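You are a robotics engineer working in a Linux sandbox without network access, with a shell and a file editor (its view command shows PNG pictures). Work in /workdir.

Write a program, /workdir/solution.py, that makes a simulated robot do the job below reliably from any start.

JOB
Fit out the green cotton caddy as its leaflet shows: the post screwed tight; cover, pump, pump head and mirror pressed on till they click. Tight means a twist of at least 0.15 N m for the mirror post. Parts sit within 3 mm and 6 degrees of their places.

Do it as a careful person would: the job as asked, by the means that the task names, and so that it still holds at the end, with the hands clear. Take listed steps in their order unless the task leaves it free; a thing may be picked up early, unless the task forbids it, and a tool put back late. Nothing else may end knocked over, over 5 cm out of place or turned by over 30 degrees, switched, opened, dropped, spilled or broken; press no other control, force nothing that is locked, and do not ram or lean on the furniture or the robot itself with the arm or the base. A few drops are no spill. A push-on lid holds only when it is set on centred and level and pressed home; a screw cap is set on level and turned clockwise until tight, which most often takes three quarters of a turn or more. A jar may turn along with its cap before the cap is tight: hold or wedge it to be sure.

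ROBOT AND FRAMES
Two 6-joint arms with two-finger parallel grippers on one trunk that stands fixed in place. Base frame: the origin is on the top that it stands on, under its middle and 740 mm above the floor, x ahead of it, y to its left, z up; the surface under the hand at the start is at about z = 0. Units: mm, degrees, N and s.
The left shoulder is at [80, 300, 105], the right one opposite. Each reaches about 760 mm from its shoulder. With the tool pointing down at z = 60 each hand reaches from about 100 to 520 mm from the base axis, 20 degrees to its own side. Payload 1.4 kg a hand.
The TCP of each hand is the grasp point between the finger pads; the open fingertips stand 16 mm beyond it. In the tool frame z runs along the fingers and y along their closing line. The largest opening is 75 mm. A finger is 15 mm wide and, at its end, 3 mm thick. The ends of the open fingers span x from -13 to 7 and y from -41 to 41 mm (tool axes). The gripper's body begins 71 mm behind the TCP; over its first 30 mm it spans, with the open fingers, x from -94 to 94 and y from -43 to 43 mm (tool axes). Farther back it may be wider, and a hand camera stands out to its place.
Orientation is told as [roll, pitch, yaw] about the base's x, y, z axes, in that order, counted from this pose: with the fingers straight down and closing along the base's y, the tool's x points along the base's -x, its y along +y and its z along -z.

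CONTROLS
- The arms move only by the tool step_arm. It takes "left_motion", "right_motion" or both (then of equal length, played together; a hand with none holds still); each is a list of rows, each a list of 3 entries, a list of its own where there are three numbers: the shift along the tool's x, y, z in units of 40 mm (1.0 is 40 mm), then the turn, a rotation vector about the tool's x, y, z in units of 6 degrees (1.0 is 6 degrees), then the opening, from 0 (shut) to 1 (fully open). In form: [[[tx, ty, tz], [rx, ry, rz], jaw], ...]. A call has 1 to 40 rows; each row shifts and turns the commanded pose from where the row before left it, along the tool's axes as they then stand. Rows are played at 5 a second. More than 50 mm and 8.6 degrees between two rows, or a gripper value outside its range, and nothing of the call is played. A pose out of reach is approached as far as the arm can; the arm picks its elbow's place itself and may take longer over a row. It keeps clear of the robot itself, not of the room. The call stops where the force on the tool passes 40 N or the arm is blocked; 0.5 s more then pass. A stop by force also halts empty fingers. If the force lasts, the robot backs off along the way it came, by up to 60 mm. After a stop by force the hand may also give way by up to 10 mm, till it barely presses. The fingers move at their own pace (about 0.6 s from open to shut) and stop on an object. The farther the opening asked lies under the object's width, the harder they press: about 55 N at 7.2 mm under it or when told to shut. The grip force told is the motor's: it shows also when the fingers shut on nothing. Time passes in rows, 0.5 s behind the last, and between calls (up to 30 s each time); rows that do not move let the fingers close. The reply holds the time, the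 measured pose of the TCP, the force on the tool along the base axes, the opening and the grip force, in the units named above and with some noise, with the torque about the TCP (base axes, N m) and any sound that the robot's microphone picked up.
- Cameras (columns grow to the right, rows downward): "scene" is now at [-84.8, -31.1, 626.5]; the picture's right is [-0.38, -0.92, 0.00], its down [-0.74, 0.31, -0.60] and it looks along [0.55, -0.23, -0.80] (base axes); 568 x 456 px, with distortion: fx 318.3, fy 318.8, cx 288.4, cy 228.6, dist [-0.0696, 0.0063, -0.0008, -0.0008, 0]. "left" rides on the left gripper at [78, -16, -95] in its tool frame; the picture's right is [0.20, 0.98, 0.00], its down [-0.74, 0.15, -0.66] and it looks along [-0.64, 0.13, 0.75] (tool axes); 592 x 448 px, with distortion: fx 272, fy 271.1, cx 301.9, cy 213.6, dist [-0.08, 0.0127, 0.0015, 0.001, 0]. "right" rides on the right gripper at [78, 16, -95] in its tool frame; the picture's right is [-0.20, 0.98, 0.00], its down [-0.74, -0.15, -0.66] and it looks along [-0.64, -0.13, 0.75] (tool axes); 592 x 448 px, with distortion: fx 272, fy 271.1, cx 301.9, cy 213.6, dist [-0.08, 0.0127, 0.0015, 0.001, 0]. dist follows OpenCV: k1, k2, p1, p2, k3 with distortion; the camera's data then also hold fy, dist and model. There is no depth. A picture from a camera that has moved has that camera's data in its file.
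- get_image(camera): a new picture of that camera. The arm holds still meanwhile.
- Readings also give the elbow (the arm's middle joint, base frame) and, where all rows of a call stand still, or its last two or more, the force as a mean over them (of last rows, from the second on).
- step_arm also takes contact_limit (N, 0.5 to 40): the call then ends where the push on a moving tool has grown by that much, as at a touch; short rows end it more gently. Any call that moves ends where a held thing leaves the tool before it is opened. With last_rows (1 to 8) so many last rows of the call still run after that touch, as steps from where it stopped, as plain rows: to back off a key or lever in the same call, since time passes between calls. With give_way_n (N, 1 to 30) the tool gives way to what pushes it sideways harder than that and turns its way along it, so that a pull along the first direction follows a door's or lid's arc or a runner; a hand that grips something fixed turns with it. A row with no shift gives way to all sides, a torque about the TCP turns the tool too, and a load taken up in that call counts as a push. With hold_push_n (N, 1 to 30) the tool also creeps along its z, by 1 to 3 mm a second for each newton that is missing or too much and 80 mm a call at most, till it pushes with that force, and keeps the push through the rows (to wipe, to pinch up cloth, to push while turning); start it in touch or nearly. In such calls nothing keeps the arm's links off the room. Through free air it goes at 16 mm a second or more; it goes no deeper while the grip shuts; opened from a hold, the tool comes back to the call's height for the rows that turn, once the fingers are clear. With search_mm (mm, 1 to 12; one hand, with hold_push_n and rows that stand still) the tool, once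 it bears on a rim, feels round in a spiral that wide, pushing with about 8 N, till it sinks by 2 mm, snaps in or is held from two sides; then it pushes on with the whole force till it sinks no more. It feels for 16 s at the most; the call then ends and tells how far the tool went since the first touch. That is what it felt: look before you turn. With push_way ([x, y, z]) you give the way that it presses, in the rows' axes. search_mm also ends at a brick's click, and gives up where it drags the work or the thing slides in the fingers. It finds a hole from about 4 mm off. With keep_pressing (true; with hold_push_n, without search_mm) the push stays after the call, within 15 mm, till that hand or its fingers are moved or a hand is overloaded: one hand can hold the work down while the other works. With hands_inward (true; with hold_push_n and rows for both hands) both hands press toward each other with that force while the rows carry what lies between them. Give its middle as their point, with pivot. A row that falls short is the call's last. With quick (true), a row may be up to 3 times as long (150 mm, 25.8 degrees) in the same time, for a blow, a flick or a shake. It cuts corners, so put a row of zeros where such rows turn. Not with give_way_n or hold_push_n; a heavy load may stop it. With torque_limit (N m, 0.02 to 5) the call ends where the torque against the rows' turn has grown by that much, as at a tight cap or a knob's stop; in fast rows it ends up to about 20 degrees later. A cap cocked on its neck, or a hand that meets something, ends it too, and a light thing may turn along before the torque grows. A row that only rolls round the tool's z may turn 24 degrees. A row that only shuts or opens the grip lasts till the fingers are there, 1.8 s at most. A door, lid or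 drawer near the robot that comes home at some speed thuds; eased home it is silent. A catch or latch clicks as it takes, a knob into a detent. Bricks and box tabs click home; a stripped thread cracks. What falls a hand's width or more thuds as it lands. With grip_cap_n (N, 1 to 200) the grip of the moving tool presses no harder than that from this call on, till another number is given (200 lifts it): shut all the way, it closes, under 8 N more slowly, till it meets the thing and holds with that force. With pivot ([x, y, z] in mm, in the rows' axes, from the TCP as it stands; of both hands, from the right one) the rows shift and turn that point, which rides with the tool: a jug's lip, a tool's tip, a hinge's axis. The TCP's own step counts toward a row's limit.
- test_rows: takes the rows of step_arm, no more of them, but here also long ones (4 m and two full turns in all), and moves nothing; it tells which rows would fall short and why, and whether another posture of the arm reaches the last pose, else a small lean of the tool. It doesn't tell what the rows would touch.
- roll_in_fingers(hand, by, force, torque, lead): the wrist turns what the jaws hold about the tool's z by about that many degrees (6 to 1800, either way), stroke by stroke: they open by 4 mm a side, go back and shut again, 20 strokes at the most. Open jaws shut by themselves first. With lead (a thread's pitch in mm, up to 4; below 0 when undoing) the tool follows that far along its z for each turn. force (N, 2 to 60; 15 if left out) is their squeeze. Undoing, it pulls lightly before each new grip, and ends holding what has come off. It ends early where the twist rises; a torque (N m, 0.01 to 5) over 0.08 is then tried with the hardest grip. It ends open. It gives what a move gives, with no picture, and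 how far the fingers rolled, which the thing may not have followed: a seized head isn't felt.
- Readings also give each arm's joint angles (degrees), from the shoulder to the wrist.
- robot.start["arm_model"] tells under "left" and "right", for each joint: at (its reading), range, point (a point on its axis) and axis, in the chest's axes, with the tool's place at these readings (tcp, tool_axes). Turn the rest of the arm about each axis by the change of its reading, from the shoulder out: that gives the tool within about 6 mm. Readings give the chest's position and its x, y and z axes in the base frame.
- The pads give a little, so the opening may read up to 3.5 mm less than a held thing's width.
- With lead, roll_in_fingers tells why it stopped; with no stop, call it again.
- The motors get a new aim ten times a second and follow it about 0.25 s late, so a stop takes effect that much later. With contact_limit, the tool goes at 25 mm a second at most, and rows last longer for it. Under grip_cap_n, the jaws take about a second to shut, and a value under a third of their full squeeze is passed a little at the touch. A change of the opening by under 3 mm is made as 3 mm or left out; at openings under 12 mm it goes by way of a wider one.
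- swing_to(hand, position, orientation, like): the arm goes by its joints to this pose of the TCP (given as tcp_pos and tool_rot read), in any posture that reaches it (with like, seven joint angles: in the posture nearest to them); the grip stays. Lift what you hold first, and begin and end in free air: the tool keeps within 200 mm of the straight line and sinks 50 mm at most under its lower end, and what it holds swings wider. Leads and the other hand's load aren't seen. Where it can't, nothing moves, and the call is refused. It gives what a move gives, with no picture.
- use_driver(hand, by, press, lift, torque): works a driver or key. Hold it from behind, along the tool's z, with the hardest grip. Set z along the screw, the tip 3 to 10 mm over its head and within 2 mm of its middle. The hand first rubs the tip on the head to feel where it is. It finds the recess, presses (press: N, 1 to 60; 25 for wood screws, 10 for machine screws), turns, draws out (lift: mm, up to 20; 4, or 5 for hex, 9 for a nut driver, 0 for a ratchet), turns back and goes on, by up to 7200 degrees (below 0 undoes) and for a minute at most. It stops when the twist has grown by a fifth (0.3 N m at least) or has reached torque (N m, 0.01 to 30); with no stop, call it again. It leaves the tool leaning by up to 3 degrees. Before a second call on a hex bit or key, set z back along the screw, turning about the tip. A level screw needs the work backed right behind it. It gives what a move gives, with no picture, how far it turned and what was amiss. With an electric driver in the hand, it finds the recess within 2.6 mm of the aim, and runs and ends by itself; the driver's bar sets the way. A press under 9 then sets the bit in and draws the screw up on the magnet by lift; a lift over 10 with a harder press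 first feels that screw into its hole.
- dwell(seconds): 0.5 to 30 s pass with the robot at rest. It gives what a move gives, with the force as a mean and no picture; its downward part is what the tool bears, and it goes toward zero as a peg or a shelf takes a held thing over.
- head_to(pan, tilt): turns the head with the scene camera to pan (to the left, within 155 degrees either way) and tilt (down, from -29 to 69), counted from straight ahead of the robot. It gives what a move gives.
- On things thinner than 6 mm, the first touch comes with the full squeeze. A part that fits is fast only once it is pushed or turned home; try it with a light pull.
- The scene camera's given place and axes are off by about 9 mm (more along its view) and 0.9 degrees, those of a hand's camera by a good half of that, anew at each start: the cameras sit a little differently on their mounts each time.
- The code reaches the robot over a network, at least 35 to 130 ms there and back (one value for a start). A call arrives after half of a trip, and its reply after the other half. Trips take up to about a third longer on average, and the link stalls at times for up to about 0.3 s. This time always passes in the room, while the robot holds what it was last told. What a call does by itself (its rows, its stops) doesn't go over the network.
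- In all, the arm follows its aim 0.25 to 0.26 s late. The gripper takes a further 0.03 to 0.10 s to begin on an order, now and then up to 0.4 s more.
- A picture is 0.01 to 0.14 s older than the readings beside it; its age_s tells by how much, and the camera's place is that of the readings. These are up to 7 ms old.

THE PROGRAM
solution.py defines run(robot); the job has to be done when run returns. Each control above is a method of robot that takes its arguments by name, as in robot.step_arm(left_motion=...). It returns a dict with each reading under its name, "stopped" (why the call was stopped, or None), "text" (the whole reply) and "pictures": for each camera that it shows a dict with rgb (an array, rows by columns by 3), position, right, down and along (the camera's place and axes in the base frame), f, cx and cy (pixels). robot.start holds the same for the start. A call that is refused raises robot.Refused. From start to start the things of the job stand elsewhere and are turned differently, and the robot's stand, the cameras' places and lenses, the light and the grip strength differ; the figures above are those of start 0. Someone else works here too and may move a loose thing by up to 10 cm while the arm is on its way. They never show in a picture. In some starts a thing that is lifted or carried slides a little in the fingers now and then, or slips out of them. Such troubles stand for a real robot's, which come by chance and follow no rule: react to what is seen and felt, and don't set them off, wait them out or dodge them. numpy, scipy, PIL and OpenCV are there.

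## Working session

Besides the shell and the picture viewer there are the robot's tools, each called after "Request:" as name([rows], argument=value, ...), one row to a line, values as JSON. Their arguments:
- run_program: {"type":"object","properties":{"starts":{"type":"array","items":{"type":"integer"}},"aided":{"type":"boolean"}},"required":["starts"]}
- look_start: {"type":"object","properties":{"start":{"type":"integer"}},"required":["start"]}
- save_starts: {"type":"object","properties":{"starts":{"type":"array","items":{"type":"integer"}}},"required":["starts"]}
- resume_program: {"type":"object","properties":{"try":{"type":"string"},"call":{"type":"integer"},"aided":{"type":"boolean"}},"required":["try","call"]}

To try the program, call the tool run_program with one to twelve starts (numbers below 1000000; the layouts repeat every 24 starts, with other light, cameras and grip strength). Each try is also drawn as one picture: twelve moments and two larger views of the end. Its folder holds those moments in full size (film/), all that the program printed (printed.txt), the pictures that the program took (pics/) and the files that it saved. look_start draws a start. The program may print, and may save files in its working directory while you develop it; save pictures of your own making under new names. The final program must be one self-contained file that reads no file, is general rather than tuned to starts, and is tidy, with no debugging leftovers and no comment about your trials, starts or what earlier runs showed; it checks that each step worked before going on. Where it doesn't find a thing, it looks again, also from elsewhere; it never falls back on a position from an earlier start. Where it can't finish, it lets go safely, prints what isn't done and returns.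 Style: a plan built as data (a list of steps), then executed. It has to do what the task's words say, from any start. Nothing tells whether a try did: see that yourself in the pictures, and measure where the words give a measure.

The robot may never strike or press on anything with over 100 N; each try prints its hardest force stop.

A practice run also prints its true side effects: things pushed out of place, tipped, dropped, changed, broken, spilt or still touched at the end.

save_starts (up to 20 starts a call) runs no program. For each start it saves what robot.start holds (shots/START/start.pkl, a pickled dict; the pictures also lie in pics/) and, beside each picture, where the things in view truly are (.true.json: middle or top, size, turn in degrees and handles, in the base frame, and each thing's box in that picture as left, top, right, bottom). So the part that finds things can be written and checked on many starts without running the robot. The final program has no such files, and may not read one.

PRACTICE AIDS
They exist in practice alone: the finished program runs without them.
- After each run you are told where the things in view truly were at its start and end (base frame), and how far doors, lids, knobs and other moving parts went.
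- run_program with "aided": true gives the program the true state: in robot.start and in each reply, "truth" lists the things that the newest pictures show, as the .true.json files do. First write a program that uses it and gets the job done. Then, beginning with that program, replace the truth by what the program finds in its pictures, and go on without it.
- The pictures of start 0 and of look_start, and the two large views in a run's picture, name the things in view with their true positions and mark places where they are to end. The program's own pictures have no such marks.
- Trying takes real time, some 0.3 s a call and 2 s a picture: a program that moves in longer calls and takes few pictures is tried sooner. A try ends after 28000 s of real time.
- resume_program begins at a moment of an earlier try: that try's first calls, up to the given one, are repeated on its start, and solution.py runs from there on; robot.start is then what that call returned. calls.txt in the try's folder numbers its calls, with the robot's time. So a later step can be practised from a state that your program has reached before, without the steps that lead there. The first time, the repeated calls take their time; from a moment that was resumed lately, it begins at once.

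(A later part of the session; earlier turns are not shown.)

```bash
cd /workdir; cat src/40_arms.py
```

```text
# ---------------------------------------------------------------- arms

DOWN = spin(1, 180)
FRICTION = np.array([.3, .65, -.5, .33, .42, .33])     # the dead band of each joint, signed as it is shaken
STIFFNESS = np.array([1.4, 1.4, 1.4, .175, .175, .175])  # N m per degree
SAG = np.array([0, .04, 0, .3, .9, .2])                # degrees per N m that the encoders miss
SETTLE = (3.6, -3.1, 2.7, -2.3, 1.9, -1.6, 1.4, -1.2, 1, -.8, .5, 0)
GENTLE = (2, -1.8, 1.6, -1.4, 1.2, -1, .8, -.5, 0)
AIM_DOUBT = np.diag([20., 20, 20, 2, 2, 2]) ** 2       # the covariance of the robot's aim when it is not known
# The usual size and spread of an arm's errors: joint zeros, its foot's pose and its camera's pose.
USUAL_ERRORS = np.r_[0, 0, 0, 1.5, 0, 0, 0, 0, -4, .15, -.8, 0, np.zeros(6)]
ERROR_SPREAD = np.r_[1, .5, .5, 2.5, 2, 2.5, 15, 15, 2.5, .25, .35, 1, 4, 4, 6, .35, .35, .35]


HAND_CORNERS = np.array([(x, y * side, z, 1) for side in (-1, 0, 1) for x, y, z in
                         ((7, 40, 16), (-13, 40, 16), (-94, 45, -60), (-94, 45, -130), (98, 34, -80), (98, 34, -125))])


def tool_pose(place, yaw, tilt=0, roll=0):
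    """The tool pointing down, then tilted away from its camera, rolled sideways and turned by yaw."""
    return pose(place) @ spin(2, yaw) @ spin(0, roll) @ spin(1, -tilt) @ DOWN


def camera_pose(data):
    left, _, right = np.linalg.svd(np.array([data['right'], data['down'], data['along']]).T)
    return pose(data['position'], left @ right)


class Arm:
    """One arm. Poses are true ones, as far as it is calibrated, unless they are called nominal."""

    def __init__(self, robot, side):
        self.robot, self.side, self.reply, self.opening = robot, side, robot.start, 75
        model, self.used = robot.start['arm_model'][side], [0, 1, 3, 4, 5, 6]
        points, axes, self.limits, at = (np.array(model[key])[self.used] for key in ('point', 'axis', 'range', 'at'))
        centre = points[5] + axes[5] * ((points[4] - points[5]) @ axes[5])
        links = np.diff(np.vstack([points[1:4], centre]), axis=0)
        self.foot = pose(np.r_[points[0, :2], points[1, 2]] + robot.start['chest position'])
        self.lengths = np.r_[norm(points[1, :2] - points[0, :2]), norm(links, axis=1)]
        self.bend = np.degrees(np.arccos(unit(links[0]) @ unit(links[1]))) - at[2]
        self.limits[2, 0] = 15 - self.bend
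        self.flange = pose(np.array(model['tool_axes']) @ (model['tcp'] - centre))
        self.signs = np.where([1, 0, 0, 0, 1, 1], np.sign(axes[0, 2]), 1)
        self.lose_aim()
        self.mounts = [twist(inv(self.aim) @ camera_pose(robot.start['pictures'][side]))]
        self.mount = self.camera_in_hand = untwist(self.mounts[0])
        self.errors, self.clicked, self.gains = USUAL_ERRORS.copy(), False, []

    # ---- kinematics

    def chain(self, joints):
        """The nominal frames of the shoulder, the elbow, the two bends of the wrist and the tool."""
        q, (out, upper, fore, drop) = np.moveaxis(joints, -1, 0), self.lengths
        shoulder = self.foot @ spin(2, q[0]) @ pose((out, 0, 0)) @ spin(1, q[1])
        elbow = shoulder @ pose((0, 0, upper)) @ spin(1, q[2] + self.bend)
        wrist = elbow @ pose((0, 0, fore)) @ spin(1, q[3] - self.bend)
        side = wrist @ pose((0, 0, drop)) @ spin(0, q[4] - 90)
        return shoulder, elbow, wrist, side, side @ spin(2, q[5]) @ self.flange

    def solve(self, nominal):
        """The joint angles for a nominal pose of the tool; not numbers where it is out of reach."""
        (out, upper, fore, drop), centre = self.lengths, inv(self.foot) @ nominal @ inv(self.flange)
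        swing = np.degrees(np.arctan2(centre[..., 1, 3], centre[..., 0, 3]))
        m = spin(2, -swing) @ centre
        pitch = np.arctan2(m[..., 0, 2], m[..., 2, 2]) % (2 * np.pi)
        x, z = m[..., 0, 3] - out - drop * np.sin(pitch), m[..., 2, 3] - drop * np.cos(pitch)
        cosine = (x * x + z * z - upper ** 2 - fore ** 2) / (2 * upper * fore)
        elbow = np.arccos(np.where(abs(cosine) < 1, cosine, np.nan))
        shoulder = np.arctan2(x, z) - np.arctan2(fore * np.sin(elbow), upper + fore * np.cos(elbow))
        angles = [np.radians(swing), shoulder, elbow, pitch - shoulder - elbow,
                  np.arccos(m[..., 1, 2]), np.arctan2(m[..., 1, 0], m[..., 1, 1])]
        return np.degrees(np.stack(angles, -1)) + [0, 0, -self.bend, self.bend, 0, 0]

    def torques(self, joints, point, force):
        """The joint torques (N m) of a force on the hand at this point."""
        shoulder, elbow, wrist, side, tool = self.chain(joints)
        hinges = ((self.foot + 0 * tool, 2), (shoulder, 1), (elbow, 1), (wrist, 1), (side, 0), (side, 2))
        return np.stack([(np.cross(point - frame[..., :3, 3], force) * frame[..., :3, axis]).sum(-1)
                         for frame, axis in hinges], -1) / 1000

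    def sag(self, joints):
        frames = self.chain(joints)
        at = [frame[..., :3, 3] for frame in frames[:4]] + [(frames[4] @ [-40, 0, -85, 1])[..., :3]]
        masses = (((at[0] + at[1]) / 2, 1.4), ((at[1] + at[2]) / 2, 1), ((at[2] + at[3]) / 2, .45), (at[3], .4),
                  (at[4], .7))
        return SAG * sum(self.torques(joints, point, [0, 0, -9.81 * mass]) * (np.arange(6) <= link + 1)
                         for link, (point, mass) in enumerate(masses))

    def foot_error(self, errors):
        return self.foot @ untwist(errors[6:12]) @ inv(self.foot)

    def camera_at(self, joints, errors=None):
        errors = self.errors if errors is None else errors
        nominal = self.chain(joints + errors[:6] + self.sag(joints))[-1]
        return self.foot_error(errors) @ nominal @ self.mount @ untwist(errors[12:])

    def tool_at(self, joints):
        return self.camera_at(joints) @ inv(self.camera_in_hand)

    def joints_for(self, tool):
        camera = inv(self.foot_error(self.errors)) @ tool @ self.camera_in_hand
        joints = self.solve(camera @ inv(self.mount @ untwist(self.errors[12:]))) - self.errors[:6]
        return joints - self.sag(joints)

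    def bearing(self, frame):
        """The heading from the arm's foot to a pose."""
        offset = (frame - self.foot)[:3, 3]
        return np.degrees(np.arctan2(offset[1], offset[0]))

    def margin(self, joints):
        """How many degrees the joints are from their limits; below zero where the pose cannot be had."""
        room = np.minimum(joints - self.limits[:, 0], self.limits[:, 1] - joints).min(-1)
        shoulder, *_, tool = self.chain(joints)
        for link, length, radius in ((self.foot, (-105, 0), 60), (shoulder, (0, 260), 36)):
            corners = np.swapaxes(inv(np.nan_to_num(link) + 1e-9 * np.eye(4)) @ tool @ HAND_CORNERS.T, -1, -2)[..., :3]
            corners[..., 2] -= np.clip(corners[..., 2], *length)
            room = np.minimum(room, (norm(corners, axis=-1).min(-1) - radius) / 3)
        return np.nan_to_num(room, nan=-99)

    def calibrate(self, pictures, seen, caddy):
        """Fits the arm's errors to pictures of the caddy and its poses in their cameras; gives each one's misfit."""
        self.mount = untwist(np.mean(self.mounts, 0))
        joints = self.solve(np.array([camera_pose(data) for data in pictures]) @ inv(self.mount))

        def misfits(scaled):
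            cameras = self.camera_at(joints, USUAL_ERRORS + scaled * ERROR_SPREAD)
            return twist(inv(caddy) @ cameras @ np.array(seen)) * [1, 1, 1, 2, 3, 3]

        def residuals(scaled):
            off = misfits(scaled) / .5
            return np.r_[(off / (1 + (off ** 2).mean(1, keepdims=True) / 9) ** .25).ravel(), scaled]

        best = least_squares(residuals, (self.errors - USUAL_ERRORS) / ERROR_SPREAD, max_nfev=15).x
        self.errors = USUAL_ERRORS + best * ERROR_SPREAD
        self.camera_in_hand = self.mount @ untwist(self.errors[12:])
        return norm(misfits(best), axis=1)

    # ---- readings

    def reading(self, name):
        return np.array(self.reply[self.side + '_' + name])

    def listen(self, reply):
        self.clicked |= 'heard: snap' in reply['text']
        return reply

    def joints(self):
        turn = Rotation.from_euler('xyz', self.reading('tool_rot'), degrees=True).as_matrix()
        middle = np.array([0, 0, 0, 0, 90, 0])
        angles = middle + self.signs * (self.reading('joint angles')[self.used] - middle)
        return (self.solve(pose(self.reading('tcp_pos'), turn) @ DOWN) + angles) / 2

    def tool(self):
        return self.tool_at(self.joints())

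    def planes(self):
        """The arm's links as they stand, to mind what they hide in a picture."""
        (shoulder, elbow, wrist, side, tool), (_, upper, fore, _) = self.chain(self.joints()), self.lengths
        links = ((self.foot, -105, 25, 50), (shoulder, 0, upper + 35, 40), (elbow, 0, fore, 35), (wrist, 0, 90, 35),
                 (side @ spin(1, -90), 0, 90, 35), (tool @ pose((-44, 0, 0)), -150, -60, 55),
                 (tool @ self.camera_in_hand, -30, 10, 25))
        return np.array([drum(z0, z1, radius, 'black', frame=frame).planes for frame, z0, z1, radius in links])

    def look(self):
        """A picture of the hand's camera, with the tool's pose that goes with it."""
        data = self.listen(self.robot.get_image(camera=self.side))['pictures'][self.side]
        joints = self.solve(camera_pose(data) @ inv(self.mount))
        picture = Picture(data, self.camera_at(joints), np.median(self.gains, 0) if self.gains else None)
        self.gains.append(picture.gain)
        picture.tool = self.tool_at(joints)
        picture.own = hand_shape(float(self.reading('width'))).planes @ inv(picture.tool)
        return picture

    # ---- motion

    def rows(self, path):
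        """The rows that lead the aim through these joint angles, and where it then is."""
        rows, aim = [], self.aim
        for goal in self.chain(np.array(path))[-1]:
            for step in between(aim, goal, 48, 8.4):
                shift = twist(inv(aim) @ step)
                rows.append([list(shift[:3] / 40), list(shift[3:] / 6), self.opening / 75])
                aim = step
        return rows, aim

    def clears_robot(self, joints):
        """Whether the robot lets the hand, with open fingers, come this near to its own body."""
        shift = twist(inv(self.aim) @ self.chain(joints)[-1])
        reply = self.robot.test_rows(**{self.side + '_motion': [[list(shift[:3] / 40), list(shift[3:] / 6), 1]]})
        return 'no clear posture' not in reply['text'] or 'the other arm' in reply['text']

    def send(self, rows, **options):
        self.reply = self.listen(self.robot.step_arm(**{self.side + '_motion': rows}, **options))
        return self.reply

    def play(self, path, extra=0):
        """Plays a path of joint angles, with the aim led by extra."""
        if not np.isfinite(path).all():
            raise Trouble('a pose is out of the %s hand\'s reach' % self.side)
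        rows, self.aim = self.rows(path + extra)
        self.target = path[-1]
        for first in range(0, len(rows), 40):
            reply = self.send(rows[first:first + 40])
            if reply['stopped'] or 'out of reach' in reply['text']:
                self.lose_aim()
                raise Trouble('the %s arm was stopped on its way' % self.side)

    def lose_aim(self):
        self.target = self.joints()
        self.aim, self.doubt, self.rests = self.chain(self.target)[-1], AIM_DOUBT, 0

    def line(self, goal, step=20):
        """The joint angles on the straight way to a pose of the tool."""
        return self.joints_for(np.array(between(self.tool_at(self.target), goal, step)))

    def bends(self, joints, point, force=(0, 0, -1)):
        """How far the aim must lead the joints for the hand to exert this force through this point."""
        return self.torques(joints + self.errors[:6], moved(inv(self.foot_error(self.errors)), point), force) / STIFFNESS

    def follow(self, path, extra=0):
        """Plays a path closely, leading each joint by its friction."""
        lead, leads = np.zeros(6), []
        for change in np.diff(np.vstack([self.joints(), path]), axis=0):
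            lead = np.clip(lead + 4 * change * abs(FRICTION), -.9 * abs(FRICTION), .9 * abs(FRICTION))
            leads.append(lead)
        self.play(path, extra + np.array(leads))

    def slide(self, goal, step=6):
        self.follow(self.line(goal, step))

    def push(self, point, forces):
        """Stays where it is and presses down through this point with one force after the other."""
        path = np.tile(self.target, (len(forces), 1))
        shakes = np.r_[np.resize([.8, -.8], len(forces) - 1), 0]
        self.play(path, np.outer(forces, self.bends(self.target, point)) + np.outer(shakes, FRICTION))

    def shake(self, goal, shakes=GENTLE):
        """Goes to a pose and ends with a dying shake, which works off the joints' friction."""
        path = self.line(goal)
        self.play(np.vstack([path[:-1], np.tile(path[-1], (len(shakes), 1))]),
                  np.outer(np.r_[np.zeros(len(path) - 1), shakes], FRICTION))

    def settle(self, goal):
        """Comes to rest at a pose in free air; what it then misses the pose by tells where the robot's aim is."""
        for _ in range(3):
            self.shake(goal, SETTLE)
            miss = self.joints() - self.target
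            if (abs(miss / FRICTION) > 2.5).any():
                self.doubt, self.rests = AIM_DOUBT, 0
            rates = (self.solve(np.array([untwist(way / 100) for way in np.eye(6)]) @ self.aim) - self.target).T * 100
            gain = self.doubt @ rates.T @ inv(rates @ self.doubt @ rates.T + np.diag(FRICTION / 3) ** 2)
            self.aim, self.doubt = untwist(gain @ miss) @ self.aim, self.doubt - gain @ rates @ self.doubt
            if (abs(miss / FRICTION) < 1.5).all():
                break
        self.rests += 1

    def grip(self, opening, force=200):
        """Moves the fingers and gives the width at which they stop."""
        self.opening = min(75, opening)
        self.send([[[0, 0, 0], [0, 0, 0], self.opening / 75]] * 3, grip_cap_n=force)
        return float(self.reading('width'))

    def shut(self, force):
        """Shuts the fingers, which takes a while when their force is capped."""
        self.grip(0, force)
        return self.grip(0, force)
```

```bash
cd /workdir; cat src/70_job.py
```

```text
# ---------------------------------------------------------------- the job

ATTEMPTS = 6
PECKS = (0, 0, 0, .7, -.7, 0, 1.4, -1.4, 0, .7, -.7, 2.1, -2.1, 0, 1.4, -1.4)   # side steps while feeling for a way in
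FORCES = {'press': (8, 12, 16, 20, 25, 30, 35), 'set': (3, 6, 9), 'screw': (0, 3)}
TIGHT = .24     # N m


class Hold:
    """A part in a hand. Its pose in the tool's frame is measured anew in each picture, starting from the anchor."""

    def __init__(self, name, choice, anchor, home):
        self.name, self.choice, self.arm, self.home = name, choice, choice.arm, home
        self.grip, self.shape = GRIPS[kind(name)], SHAPES[kind(name)]
        self.anchor = self.pose = anchor

    def lost(self):
        return self.arm.reading('width') < self.grip.width * .6 or 'left the tool' in self.arm.reply['text']

    def foot(self):
        return (self.arm.tool() @ self.pose)[:3, 3]

    def tool_for(self, seat):
        """The tool's pose that has the part upright on this seat."""
        return seat @ self.choice.release @ inv(self.pose @ self.choice.grasp)

    def seated(self, seat):
        """The part's pose once it stands on this seat."""
        return seat @ self.choice.release @ inv(self.choice.grasp)

    def load(self):
        return moved(self.pose, self.shape.hull)

    def lower_by(self, height):
        """Corrects the part's height, as felt at a touch, without changing where it shows in the picture."""
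        sight = (self.pose - self.arm.camera_in_hand)[:3, 3]
        shift = pose(-height * sight / (sight @ self.pose[:3, 2]))
        self.anchor, self.pose = shift @ self.pose, shift @ self.pose


class Job:
    def __init__(self, robot):
        self.robot, self.room, self.first_poses, self.traces = robot, Room(), {}, {}
        self.arms = {side: Arm(robot, side) for side in ('right', 'left')}
        self.view, self.scene_error, self.scene_gain, self.calibrated = None, np.eye(4), None, False
        self.fitted, self.misses, self.hold, self.attempt = [], [], None, 0

    def travel(self, arm, goal, load=None, wanted=16, room=None):
        for leg in (room or self.room).route(arm, goal, load, wanted):
            arm.play(leg)

    def park(self, arm):
        if apart(arm.tool(), PARKS[arm.side]) > 50:
            self.travel(arm, PARKS[arm.side], wanted=25)
        if not arm.rests:
            arm.settle(PARKS[arm.side])

    # ---- getting ready

    def get_ready(self):
        for arm in self.arms.values():
            start = arm.tool()
            lifted = tool_pose(start[:3, 3] + [20, 0, 85], heading(start @ DOWN), 25)
            arm.play(arm.line(raised(start, 15)))
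            arm.play(arm.line(lifted))
            arm.play(Room.sweep(arm, arm.joints_for(lifted), arm.joints_for(PARKS[arm.side])))
        self.survey()
        for arm in self.arms.values():
            self.persist(self.calibrate, arm)
        self.calibrated = True
        if self.missing():
            self.survey()

    def calibrate(self, arm):
        """Finds an arm's errors from sights of the caddy, and the place of its fingers in its camera."""
        caddy, pictures, seen, misfits = self.room.poses['caddy'], [], [], np.zeros(0)
        arm.grip(75)
        for joints in caddy_views(arm, self.room, 10):
            self.travel(arm, arm.tool_at(joints), wanted=20 if seen else 35)
            arm.settle(arm.tool_at(joints))
            picture, guess = arm.look(), caddy
            arm.mounts.append(twist(inv(arm.chain(arm.joints())[-1]) @ camera_pose(picture.data)))
            for spread in [[8, 8, 8, 3, 3, 3]] * (2 if len(seen) < 3 else 0) + [[4, 4, 4, 1.5, 1.5, 1.5]]:
                match = self.measure(picture, 'caddy', spread, guess, picture.camera)
                guess = match.pose
            if match.edges > .6 and match.seen > 150:
                pictures.append(picture.data)
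                seen.append(inv(picture.camera) @ match.pose)
                misfits = arm.calibrate(pictures, seen, caddy)
        self.park(arm)
        log(arm.side, 'misfits', misfits)
        if (misfits < 3).sum() < 7:
            raise Trouble('the %s hand does not see the caddy where it should' % arm.side)
        blend = dict(picture.data, rgb=np.mean([data['rgb'] for data in pictures], 0))
        fingers = Fit(Picture(blend, np.eye(4), picture.gain), hand_shape(75), inv(arm.camera_in_hand),
                      [1.5, 1.5, 2, .1, .1, .1]).match()
        log('  fingers', twist(fingers.pose @ arm.camera_in_hand), np.round(fingers[1:], 2).tolist())
        arm.camera_in_hand = inv(fingers.pose)

    # ---- finding the things

    def missing(self):
        return [step for step in PLAN if step.part not in self.room.poses]

    def ruled_out(self, name, frame):
        """Whether a hand has twice looked in vain for such a part at this pose."""
        return sum(kind(name) == kind(other) and apart(frame, wrong) < 15 for other, wrong in self.misses) > 1

    def overview(self, view=HEAD_VIEWS[0]):
        if view != self.view:
            self.view = pan, tilt = view
            self.robot.head_to(pan=pan, tilt=tilt)
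        data = self.robot.get_image(camera='scene')['pictures']['scene']
        picture = Picture(data, camera_pose(data) @ self.scene_error, self.scene_gain)
        picture.own = np.vstack([arm.planes() for arm in self.arms.values()])
        self.scene_gain = picture.gain
        return picture

    def lookouts(self):
        """Pictures of the table, from one place after another."""
        for view in HEAD_VIEWS:
            picture, usual = self.overview(view), view == HEAD_VIEWS[0]
            if self.find_caddy(picture, 6 if usual else 30):
                if usual:
                    self.scene_error = inv(camera_pose(picture.data)) @ picture.camera
                yield picture
        for arm in self.arms.values() if self.calibrated else ():
            for lookout in arm.tool_at(LOOKOUTS[arm.side]):
                self.travel(arm, lookout, wanted=40)
                yield arm.look()
            self.park(arm)

    def survey(self):
        """Finds everything that is not yet fitted, looking on from elsewhere while a part is missing."""
        poses = self.room.poses
        loose = [name for name in LOOSE if name not in self.fitted]
        before = {name: poses.pop(name) for name in loose if name in poses}
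        lost = [name for name in self.traces if name not in before or lies(before[name])]
        for picture in self.lookouts():
            self.find_stands(picture)
            picture.blockers = np.vstack([picture.own, self.room.blockers()])
            wanted = [name for name in loose if name not in poses]
            for name, frame in sight_loose(picture, self.room, wanted, self.traces, lost, self.ruled_out).items():
                still = name in before and name not in lost and apart(before[name], frame) < 6
                poses[name] = before[name] if still else frame
            lost = list(self.traces)
            for step in self.missing():
                if step.part in self.first_poses and PLAN.index(step) == len(self.fitted):
                    self.find_on_seat(picture, step)
            log('SURVEY missing', [step.part for step in self.missing()], survey_errors(self))
            if not self.missing():
                break
        if 'caddy' not in poses:
            raise Trouble('the caddy is not to be seen')
        self.first_poses, self.traces = dict(poses, **self.first_poses), dict(poses, **self.traces)

    def find_caddy(self, picture, tolerance):
        """Finds the caddy in a scene picture, and by it corrects the pose of that picture's camera."""
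        poses, picture.blockers = self.room.poses, picture.own
        parts = [(SHAPES[kind(name)], inv(poses['caddy']) @ poses[name]) for name in self.fitted]
        found = sight_caddy(picture, SHAPES['caddy'].loaded(parts))
        if found is not None:
            known = poses.setdefault('caddy', flattened(found))
            if apart(found, known) > tolerance or abs(heading(inv(known) @ found)) > tolerance / 3:
                self.move_caddy(flattened(found))
            picture.camera = poses['caddy'] @ inv(found) @ picture.camera
        return found is not None

    def find_stands(self, picture):
        """Finds the leaflet, and the rack with the parts that stand in it."""
        poses, picture.blockers = self.room.poses, picture.own
        stored = {name: seat for name, seat in RACK_SEATS.items() if name not in self.fitted}
        rack = SHAPES['rack'].loaded([(SHAPES[name], seat) for name, seat in stored.items()])
        for name, shape, turns, step, contents in (('leaflet', SHAPES['leaflet'], np.arange(-12, 13, 6), 10, {}),
                                                   ('rack', rack, np.arange(-36, 37, 8), 6, stored)):
            if not poses.keys() >= {name, *contents}:
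                found = sightings(picture, shape, turns, step, 3)
                if found and found[0].merit > 1.1:
                    poses[name] = found[0].pose
                for part, seat in contents.items() if name in poses else ():
                    if not self.ruled_out(part, poses[name] @ seat):
                        poses[part] = poses[name] @ seat

    def find_on_seat(self, picture, step):
        """Looks whether a part that has left the fingers stands on its seat."""
        seat = self.seat(step)
        match = self.measure(picture, step.part, [1, 1, 3, 0, 0, 0], seat)
        log('  on seat', step.part, twist(inv(seat) @ match.pose), np.round(match[1:], 2).tolist())
        if match.edges > .4 and match.colour > .4 and match.seen > 20 and not self.ruled_out(step.part, seat):
            self.room.poses[step.part] = match.pose
            if step.finish in ('set', 'slide') and (match.pose - seat)[2, 3] < 4:
                self.fitted.append(step.part)

    def watch(self):
        """Makes sure that nothing has been moved since the last survey."""
        picture = self.overview()
        for name in [name for name in ['caddy'] + LOOSE if name in self.room.poses and name not in self.fitted]:
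            match = self.measure(picture, name, [3, 3, 0, 0, 0, 10 * (name == 'bottle')])
            if match.share > .5 and (match.edges < .5 if name == 'caddy' else match.edges < .33 and match.bare > .5):
                log('  WATCH', name, np.round(match[1:], 2).tolist())
                raise Trouble('the %s has been moved' % name)

    # ---- measuring

    def measure(self, picture, name, spread, guess=None, about=None):
        """Fits a thing to a picture, minding what stands in front of it."""
        shape, guess = SHAPES[kind(name)], self.room.poses[name] if guess is None else guess
        about = shape.middle(guess) if about is None and lies(guess) else about
        blockers = [picture.own, self.room.blockers([name])]
        if self.hold and self.hold.name != name:
            blockers.append(self.hold.shape.opaque @ inv(picture.tool @ self.hold.pose))
        picture.blockers = np.vstack(blockers)
        return Fit(picture, shape, guess, spread, about).match()

    def move_caddy(self, frame):
        change = frame @ inv(self.room.poses['caddy'])
        for name in ['caddy'] + self.fitted:
            self.room.poses[name] = change @ self.room.poses[name]

    def seat(self, step):
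        return pose(moved(self.room.poses[step.host], step.seat), (0, 0, heading(self.room.poses['caddy'])))

    def see_seat(self, picture, step, first):
        """The step's seat as this picture shows it. The first look also follows the caddy where it has shifted."""
        seat, width = self.seat(step), 3 if first else 1.5
        caddy = self.measure(picture, 'caddy', [width, width, .7, .2, .2, width / 3], about=flattened(seat))
        log('  caddy', twist(inv(seat) @ caddy.pose @ inv(self.room.poses['caddy']) @ seat), np.round(caddy[1:], 2).tolist())
        seen = caddy.edges > .35 and caddy.seen > 60
        shift = caddy.pose @ inv(self.room.poses['caddy']) if seen else np.eye(4)
        if step.host != 'caddy':
            play, guess = PLAY[step.host] + (not seen), shift @ self.room.poses[step.host]
            host = self.measure(picture, step.host, [play, play, .5, .5, .5, .5], guess, shift @ seat)
            log('  host', twist(inv(shift @ seat) @ host.pose @ inv(guess) @ shift @ seat), np.round(host[1:], 2).tolist())
            if host.edges > .35 and host.seen > 20:
                shift = host.pose @ inv(guess) @ shift
            elif not seen:
                raise Trouble('the %s is not where it was' % step.host)
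        elif not seen:
            raise Trouble('the caddy is not where it was')
        if first and seen and caddy.seen > 150:
            self.move_caddy(flattened(caddy.pose))
        return flattened(shift @ seat, (shift @ seat)[2, 3])

    def see_part(self, picture, name, width, least):
        """Measures a part where it stands; gives the match, or None if less than this share of its edges shows."""
        frame = self.room.poses[name]
        flat = lies(frame) or name != 'cup' and GRIPS[kind(name)].turns is not None
        leaning = 4 * (name in ('brush', 'spatula') and not lies(frame))
        turns = (0, -30, 30) if name == 'bottle' and width > 3 and not lies(frame) else (0,)
        match = max((self.measure(picture, name, [width, width, .6, leaning, leaning, 1.5 * width * flat],
                                  frame @ spin(2, turn)) for turn in turns), key=lambda match: match.edges)
        log('  part', name, twist(inv(frame) @ match.pose), np.round(match[1:], 2).tolist())
        if match.edges > least and match.seen > 30:
            self.room.poses[name] = raised(match.pose, frame[2, 3] - match.pose[2, 3])
            return match

    def tell_ends(self, picture, name):
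        """Finds which way round a clear part lies: the table shows through more at its open end."""
        shape, frame = SHAPES[name], self.room.poses[name]
        discs = [shape.solids[0].ring(end, 5)[0] * [.5, .5, 1] for end in (0, 1)]
        foot, top = (np.median(sample(picture.hue, picture.project(disc, frame)) @ [0, 1, -1]) for disc in discs)
        log('  ends', round(foot * 100), round(top * 100), [mean(picture.unblocked(disc, frame)) for disc in discs])
        if (foot > top) == (name == 'tube'):
            self.room.poses[name] = frame @ pose((0, 0, shape.height), (180, 0, 0))

    def see_held(self, picture):
        """Measures the held part in the fingers, and notices when it has slid there."""
        hold = self.hold
        guess = picture.tool @ hold.anchor
        about = guess @ pose((0, 0, hold.grip.height), (0, 0, heading(hold.choice.grasp @ spin(2, 90)) + 90))
        edge_on = hold.grip.width < 6
        match, slid = (self.measure(picture, hold.name, spread, guess, about)
                       for spread in ([1, .5, .6, 1.2, 2.5, 1], [3, .7, .6 if edge_on else 6, 2, 8, 1]))
        log('  held', twist(inv(about) @ match.pose @ inv(guess) @ about), np.round(match[1:3], 2).tolist(), 'wide', twist(inv(about) @ slid.pose @ inv(guess) @ about), round(slid.edges, 2), hold.arm.reading('width'))
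< truncated lines 275-317 >
...     raise Trouble('no hand can bring the %s to its place' % name)
            log('STEP' if hover is None else ' replan', name, choice.arm.side, 'tilt', round(lean(choice.grasp @ DOWN)), 'cost', round(choice.cost, 1), 'goal', choice.goal[:3, 3], round(lean(choice.goal)))
            arm, grasp = choice.arm, poses[name] @ choice.grasp
            if hover is not None and apart(hover, grasp) < 8 and norm(twist(inv(hover) @ grasp)[3:]) < 8:
                return choice
            for other in self.arms.values():
                if other is not arm:
                    self.park(other)
            for lookout in arm.tool_at(LOOKOUTS[arm.side]) if arm.rests < 3 else ():
                self.travel(arm, lookout, wanted=40)
                arm.settle(lookout)
            arm.grip(GRIPS[kind(name)].width + SPARE)
            hover = raised(grasp, self.headroom(arm, grasp, name))
            self.travel(arm, hover)
            if not self.attempt:
                self.watch()
            picture = arm.look()
            for other in LOOSE + list(RACK_SEATS):
                if other in poses and other not in self.fitted + [name] and apart(poses[other], grasp) < 120:
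                    self.see_part(picture, other, 3, .5)
            if not (self.see_part(picture, name, 5, .33) or self.see_part(picture, name, 12, .45)):
                if name not in self.fitted:
                    self.misses.append((name, poses.pop(name)))
                raise Trouble('the %s is not where it was' % name)
            if name in ('tube', 'cover') and lies(poses[name]):
                self.tell_ends(picture, name)
        raise Trouble('the %s is seen differently from each side' % name)

    def grasp(self, name, choice):
        """Lowers the hand round a part, looking as it goes, and shuts the fingers on it."""
        arm, grip, poses, bias = choice.arm, GRIPS[kind(name)], self.room.poses, np.zeros(3)
        arm.slide(raised(poses[name] @ choice.grasp, self.headroom(arm, poses[name] @ choice.grasp, name) - 8))
        above = self.see_part(arm.look(), name, 1.5, .4)
        for _ in range(3):
            arm.slide(pose(bias) @ poses[name] @ choice.grasp)
            picture = arm.look()
            match = self.see_part(picture, name, 1.5, .4 if grip.width > 6 or not above else above.edges - .12)
            frame = match.pose if match else poses[name]
            short = (frame @ choice.grasp - picture.tool)[:3, 3]
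            log('  grasp off', twist(inv(frame @ choice.grasp) @ picture.tool))
            if norm(short) < 3:
                break
            bias = np.clip(bias + .7 * short, -4, 4)
        if norm(short) > 6:
            raise Trouble('the hand does not get down to the %s' % name)
        if not self.attempt:
            self.watch()
        width, held = arm.shut(grip.force), inv(picture.tool) @ frame
        log('  width', width, arm.reading('grip_force'))
        if not grip.width * .6 < width < grip.width + 3:
            raise Trouble('the fingers did not close on the %s' % name)
        self.hold = Hold(name, choice, pose((0, -(held @ [0, 0, grip.height, 1])[1], 0)) @ held, poses.pop(name))

    def lift(self):
        arm = self.hold.arm
        arm.slide(raised(arm.tool_at(arm.target), lift_from(self.hold.home)), 10)
        self.see_held(arm.look())

    def pass_rim(self, step, seat, rim):
        """Pecks with the held part till it sinks past a rim at this height over the seat; gives the seat."""
        hold, arm, bias = self.hold, self.hold.arm, np.zeros(3)
        aim = hold.tool_for(seat)
        arm.slide(raised(aim, rim + 4), 4)
        seat = self.line_up(step)
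        log('  at', rim, 0, hold.foot() - seat[:3, 3])
        for number, aside in enumerate(PECKS):
            aim = pose(aside * unit(aim[:3, 0] * [1, 1, 0])) @ hold.tool_for(seat)
            clear = raised(arm.tool(), max(0, rim + 2 - (hold.foot() - seat[:3, 3])[2]))
            arm.follow(arm.joints_for(np.array([clear] + [pose(bias + [0, 0, rim + z]) @ aim for z in (5, 5, 3)])))
            free = hold.foot() - seat[:3, 3]
            bias[:2] = np.clip(bias[:2] - .7 * (arm.tool() @ hold.pose - aim @ hold.pose)[:2, 3], -5, 5)
            arm.follow(arm.joints_for(np.array([pose(bias + [0, 0, rim + z]) @ aim for z in (2, 1, -1, -3, -5, -7)])))
            seat = self.line_up(step)
            over = (hold.foot() - seat[:3, 3])[2] - rim
            log('  at', rim, number + 1, hold.foot() - seat[:3, 3], 'free', free, 'bias', bias, arm.reading('ft_force'))
            if over < -2.5:
                return seat
            hold.lower_by(np.clip(.7 * over, 0, 3))
        raise Trouble('the %s does not go in' % step.part)

    def press_home(self, step, seat):
        """Lowers the held part on to its seat and presses as its step needs; tells whether it is home."""
        hold, arm, point = self.hold, self.hold.arm, seat[:3, 3]
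        if step.finish == 'slide':
            arm.slide(raised(hold.tool_for(seat), step.rims[0] - 14), 4)
            return True
        arm.slide(hold.tool_for(seat), 4)
        for force in FORCES[step.finish]:
            arm.push(point, [force] * 3)
            short = (hold.foot() - point)[2]
            log('  push', force, hold.foot() - point, arm.reading('ft_force'))
            home = {'press': arm.clicked, 'screw': short < 5.5,
                    'set': short < 2.5 or force == FORCES['set'][-1] and short < step.rims[-1] - 6}[step.finish]
            if home:
                break
        arm.push(point, [0] * 2)
        log('  low', hold.foot() - point)
        return home

    def place(self, step):
        """Takes the held part to its seat and sets or presses it in."""
        hold, arm = self.hold, self.hold.arm
        self.travel(arm, raised(hold.tool_for(self.seat(step)), step.rims[0] + 16), hold.load(), wanted=12)
        seat, arm.clicked = self.line_up(step, True), False
        for rim in step.rims:
            seat = self.pass_rim(step, seat, rim)
        for _ in range(3):
            if self.press_home(step, seat):
                hold.home = hold.seated(self.seat(step))
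                return self.fitted.append(step.part)
            over = (hold.foot() - seat[:3, 3])[2] - step.rims[-1]
            hold.lower_by(over * (abs(over) < 4))
            seat = self.pass_rim(step, seat, step.rims[-1])
        raise Trouble('the %s does not go home' % step.part)

    def let_go(self, spare=7):
        """Opens the fingers round the held part, which stands at its home, and lifts the hand off it."""
        hold, arm = self.hold, self.hold.arm
        arm.play(arm.joints()[None])
        arm.grip(hold.grip.width + spare)
        self.room.poses[hold.name], self.traces[hold.name], self.hold = hold.home, hold.home, None
        arm.slide(raised(arm.tool(), self.headroom(arm, arm.tool(), hold.name)), 8)

    def hold_caddy(self, arm, post):
        """Sets the shut fingers into the caddy's far well and presses on its floor."""
        tool, room = choose_press(self.room, arm, self.hold.arm, post)
        if tool is None:
            raise Trouble('the %s hand cannot hold the caddy' % arm.side)
        arm.grip(0, PRESSER.force)
        self.travel(arm, raised(tool, 30), room=room)
        arm.slide(tool)
        arm.push(moved(tool, [0, 0, PRESSER.depth]), [4, 8, 10, 10])
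        log('  holding', lean(tool @ DOWN), heading(tool @ DOWN), arm.reading('ft_force'))

    @staticmethod
    def stroke(arm, foot, way):
        """The joint angles that turn the tool round the upright through this point, as far as the arm can."""
        level = tool_pose((*foot[:2], arm.tool()[2, 3]), heading(arm.tool() @ DOWN))
        path = arm.joints_for(level @ spin(2, way * np.arange(0, 250, 6)))
        return path[:np.argmax(np.r_[arm.margin(path), 0][1:] < 4) + 1]

    def screw(self):
        """Turns the held post clockwise, stroke by stroke, until the wrist bends under the twist."""
        arm, foot = self.hold.arm, self.hold.home[:3, 3]
        self.hold_caddy(self.arms['left'], foot)
        for number in range(14):
            path = self.stroke(arm, foot, 1)
            for part in np.array_split(path, 1 + len(path) // 11):
                part = np.vstack([part, part[-1:]])
                arm.follow(part, 3 * arm.bends(part, foot))
                log('  turn', number, 'z', round(arm.tool()[2, 3], 1), 'twist', round((arm.target - arm.joints())[5] * STIFFNESS[5], 2), arm.reading('ft_torque') * 100)
                if (arm.target - arm.joints())[5] * STIFFNESS[5] > TIGHT:
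                    return
            arm.play(arm.joints()[None])
            arm.grip(40)
            arm.follow(self.stroke(arm, foot, -1))
            arm.shake(arm.tool_at(arm.target))
            arm.shut(45)
        raise Trouble('the post does not get tight')

    def do(self, step):
        """Carries out a step of the plan, or what is left of it after a trouble."""
        name = step.part
        if name in self.fitted and step.finish != 'screw':
            return
        if name not in self.room.poses:
            raise Trouble('the %s is not to be seen' % name)
        if self.strayed('caddy'):
            self.drag_caddy_back()
        if lies(self.room.poses[name]):
            self.stand_up(name)
        if self.strayed(name) and not self.chooser(step, self.seat(step))():
            self.bring_back(name)
        choice = self.approach(name, self.chooser(step, self.seat(step)))
        self.grasp(name, choice)
        if name not in self.fitted:
            self.lift()
            self.place(step)
        if step.finish == 'screw':
            self.screw()
            self.stand_back()
        else:
            self.let_go()
        if step.finish in ('set', 'slide'):
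            self.inspect(choice.arm, step)

    # ---- when something goes wrong

    def strayed(self, name):
        return name not in self.fitted and apart(self.room.poses[name], self.first_poses[name]) > 25

    def drag_caddy_back(self):
        """Draws the caddy by the wall of a free well to where it first stood, if the way there is free."""
        poses, goal = self.room.poses, self.first_poses['caddy']
        way = np.vstack([moved(frame, SHAPES['caddy'].hull[::2]) for frame in between(poses['caddy'], goal, 10, 3)])
        pinch = choose_pinch(self.room, self.arms.values(), self.fitted, goal)
        log('DRAG', twist(inv(poses['caddy']) @ goal), pinch and pinch[0].side, self.room.distances(way, ['caddy'] + self.fitted).min())
        if pinch is None or self.room.distances(way, ['caddy'] + self.fitted).min() < 2:
            return
        arm, grip, tool = pinch
        self.stand_back()
        arm.grip(grip.width + SPARE)
        self.travel(arm, raised(poses['caddy'] @ tool, 30))
        self.see_seat(arm.look(), Step('wall', 'caddy', tool[:3, 3], (), None), True)
        arm.slide(poses['caddy'] @ tool)
        if arm.shut(grip.force) < grip.width * .6:
            raise Trouble('the fingers did not close on the caddy')
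        for force in range(4, 24, 3):
            rest, path = (goal @ tool - arm.tool())[:3, 3] * [1, 1, 0], arm.line(goal @ tool, 8)
            log('  drag', force, rest, arm.reading('ft_force'), twist(inv(goal @ tool) @ arm.tool()))
            if norm(rest) < 6:
                break
            arm.follow(path, arm.bends(path, arm.tool_at(path)[:, :3, 3], force * unit(rest) + [0, 0, 3]))
        arm.play(arm.joints()[None])
        arm.grip(grip.width + SPARE)
        self.move_caddy(flattened(arm.tool() @ inv(tool)))
        self.stand_back()
        self.survey()

    def bring_back(self, name):
        """Returns a part to where it first stood, from a place where the hand that has to fit it cannot take it."""
        home = self.first_poses[name]
        if self.room.distances(moved(home, SHAPES[kind(name)].hull), [name]).min() > 3:
            self.shift(name, self.chooser(Step(name, None, None, (6,), 'set'), home))

    def stand_up(self, name):
        """Stands a part that lies on its side up again, where it is or where a part has stood before."""
        spots = [SHAPES[kind(name)].middle(self.room.poses[name])]
        spots += [flattened(self.first_poses[other]) for other in [name] + self.fitted if other in LOOSE]
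        for _ in range(3):
            self.shift(name, lambda: choose_righting(self.room, self.arms.values(), name, spots))
            if not lies(self.room.poses[name]):
                return
        raise Trouble('the %s cannot be stood up' % name)

    def shift(self, name, chooser):
        """Brings a part to another pose on the table."""
        choice = self.approach(name, chooser)
        self.grasp(name, choice)
        self.lift()
        self.put_down(self.hold.seated(choice.goal))

    def put_down(self, home):
        """Sets the held part down at this pose."""
        hold, arm, lift = self.hold, self.hold.arm, lift_from(home)
        self.travel(arm, raised(home @ inv(hold.pose), lift), hold.load(), wanted=12)
        hold.home = home
        with suppress(Trouble):
            self.see_held(arm.look())
        arm.shake(raised(home @ inv(hold.pose), lift - 8))
        arm.slide(home @ inv(hold.pose), 4)
        log('  down', twist(inv(home) @ arm.tool() @ hold.pose))
        self.let_go(SPARE)

    def stand_back(self):
        """Empties the hands and takes them out of the way."""
        if self.hold and self.hold.name in self.fitted:
            self.let_go()
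        elif self.hold and not self.hold.lost():
            self.put_down(self.hold.home)
        elif self.hold:
            self.traces[self.hold.name], self.hold = pose(self.hold.foot()), None
        for arm in self.arms.values():
            if arm.opening == 0 and arm.reading('width') > 2:
                arm.grip(arm.reading('width') + SPARE)
            self.park(arm)

    def persist(self, action, subject):
        """Does something; after a trouble it stands back, looks at everything anew and tries again."""
        for self.attempt in range(ATTEMPTS):
            try:
                if self.attempt:
                    self.stand_back()
                    self.survey()
                return action(subject)
            except Trouble as trouble:
                log('TROUBLE', trouble)
                if self.attempt == ATTEMPTS - 1:
                    raise
                print('Trying again: %s.' % trouble)


def run(robot):
    job, undone = Job(robot), list(PLAN)
    try:
        job.get_ready()
        while undone:
            job.persist(job.do, undone[0])
            del undone[0]
    except (Trouble, robot.Refused) as trouble:
        print('Not fitted: %s (%s).' % (', '.join(step.part for step in undone), trouble))
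    try:
        job.stand_back()
    except (Trouble, robot.Refused) as trouble:
        print('The hands are not clear: %s.' % trouble)
```

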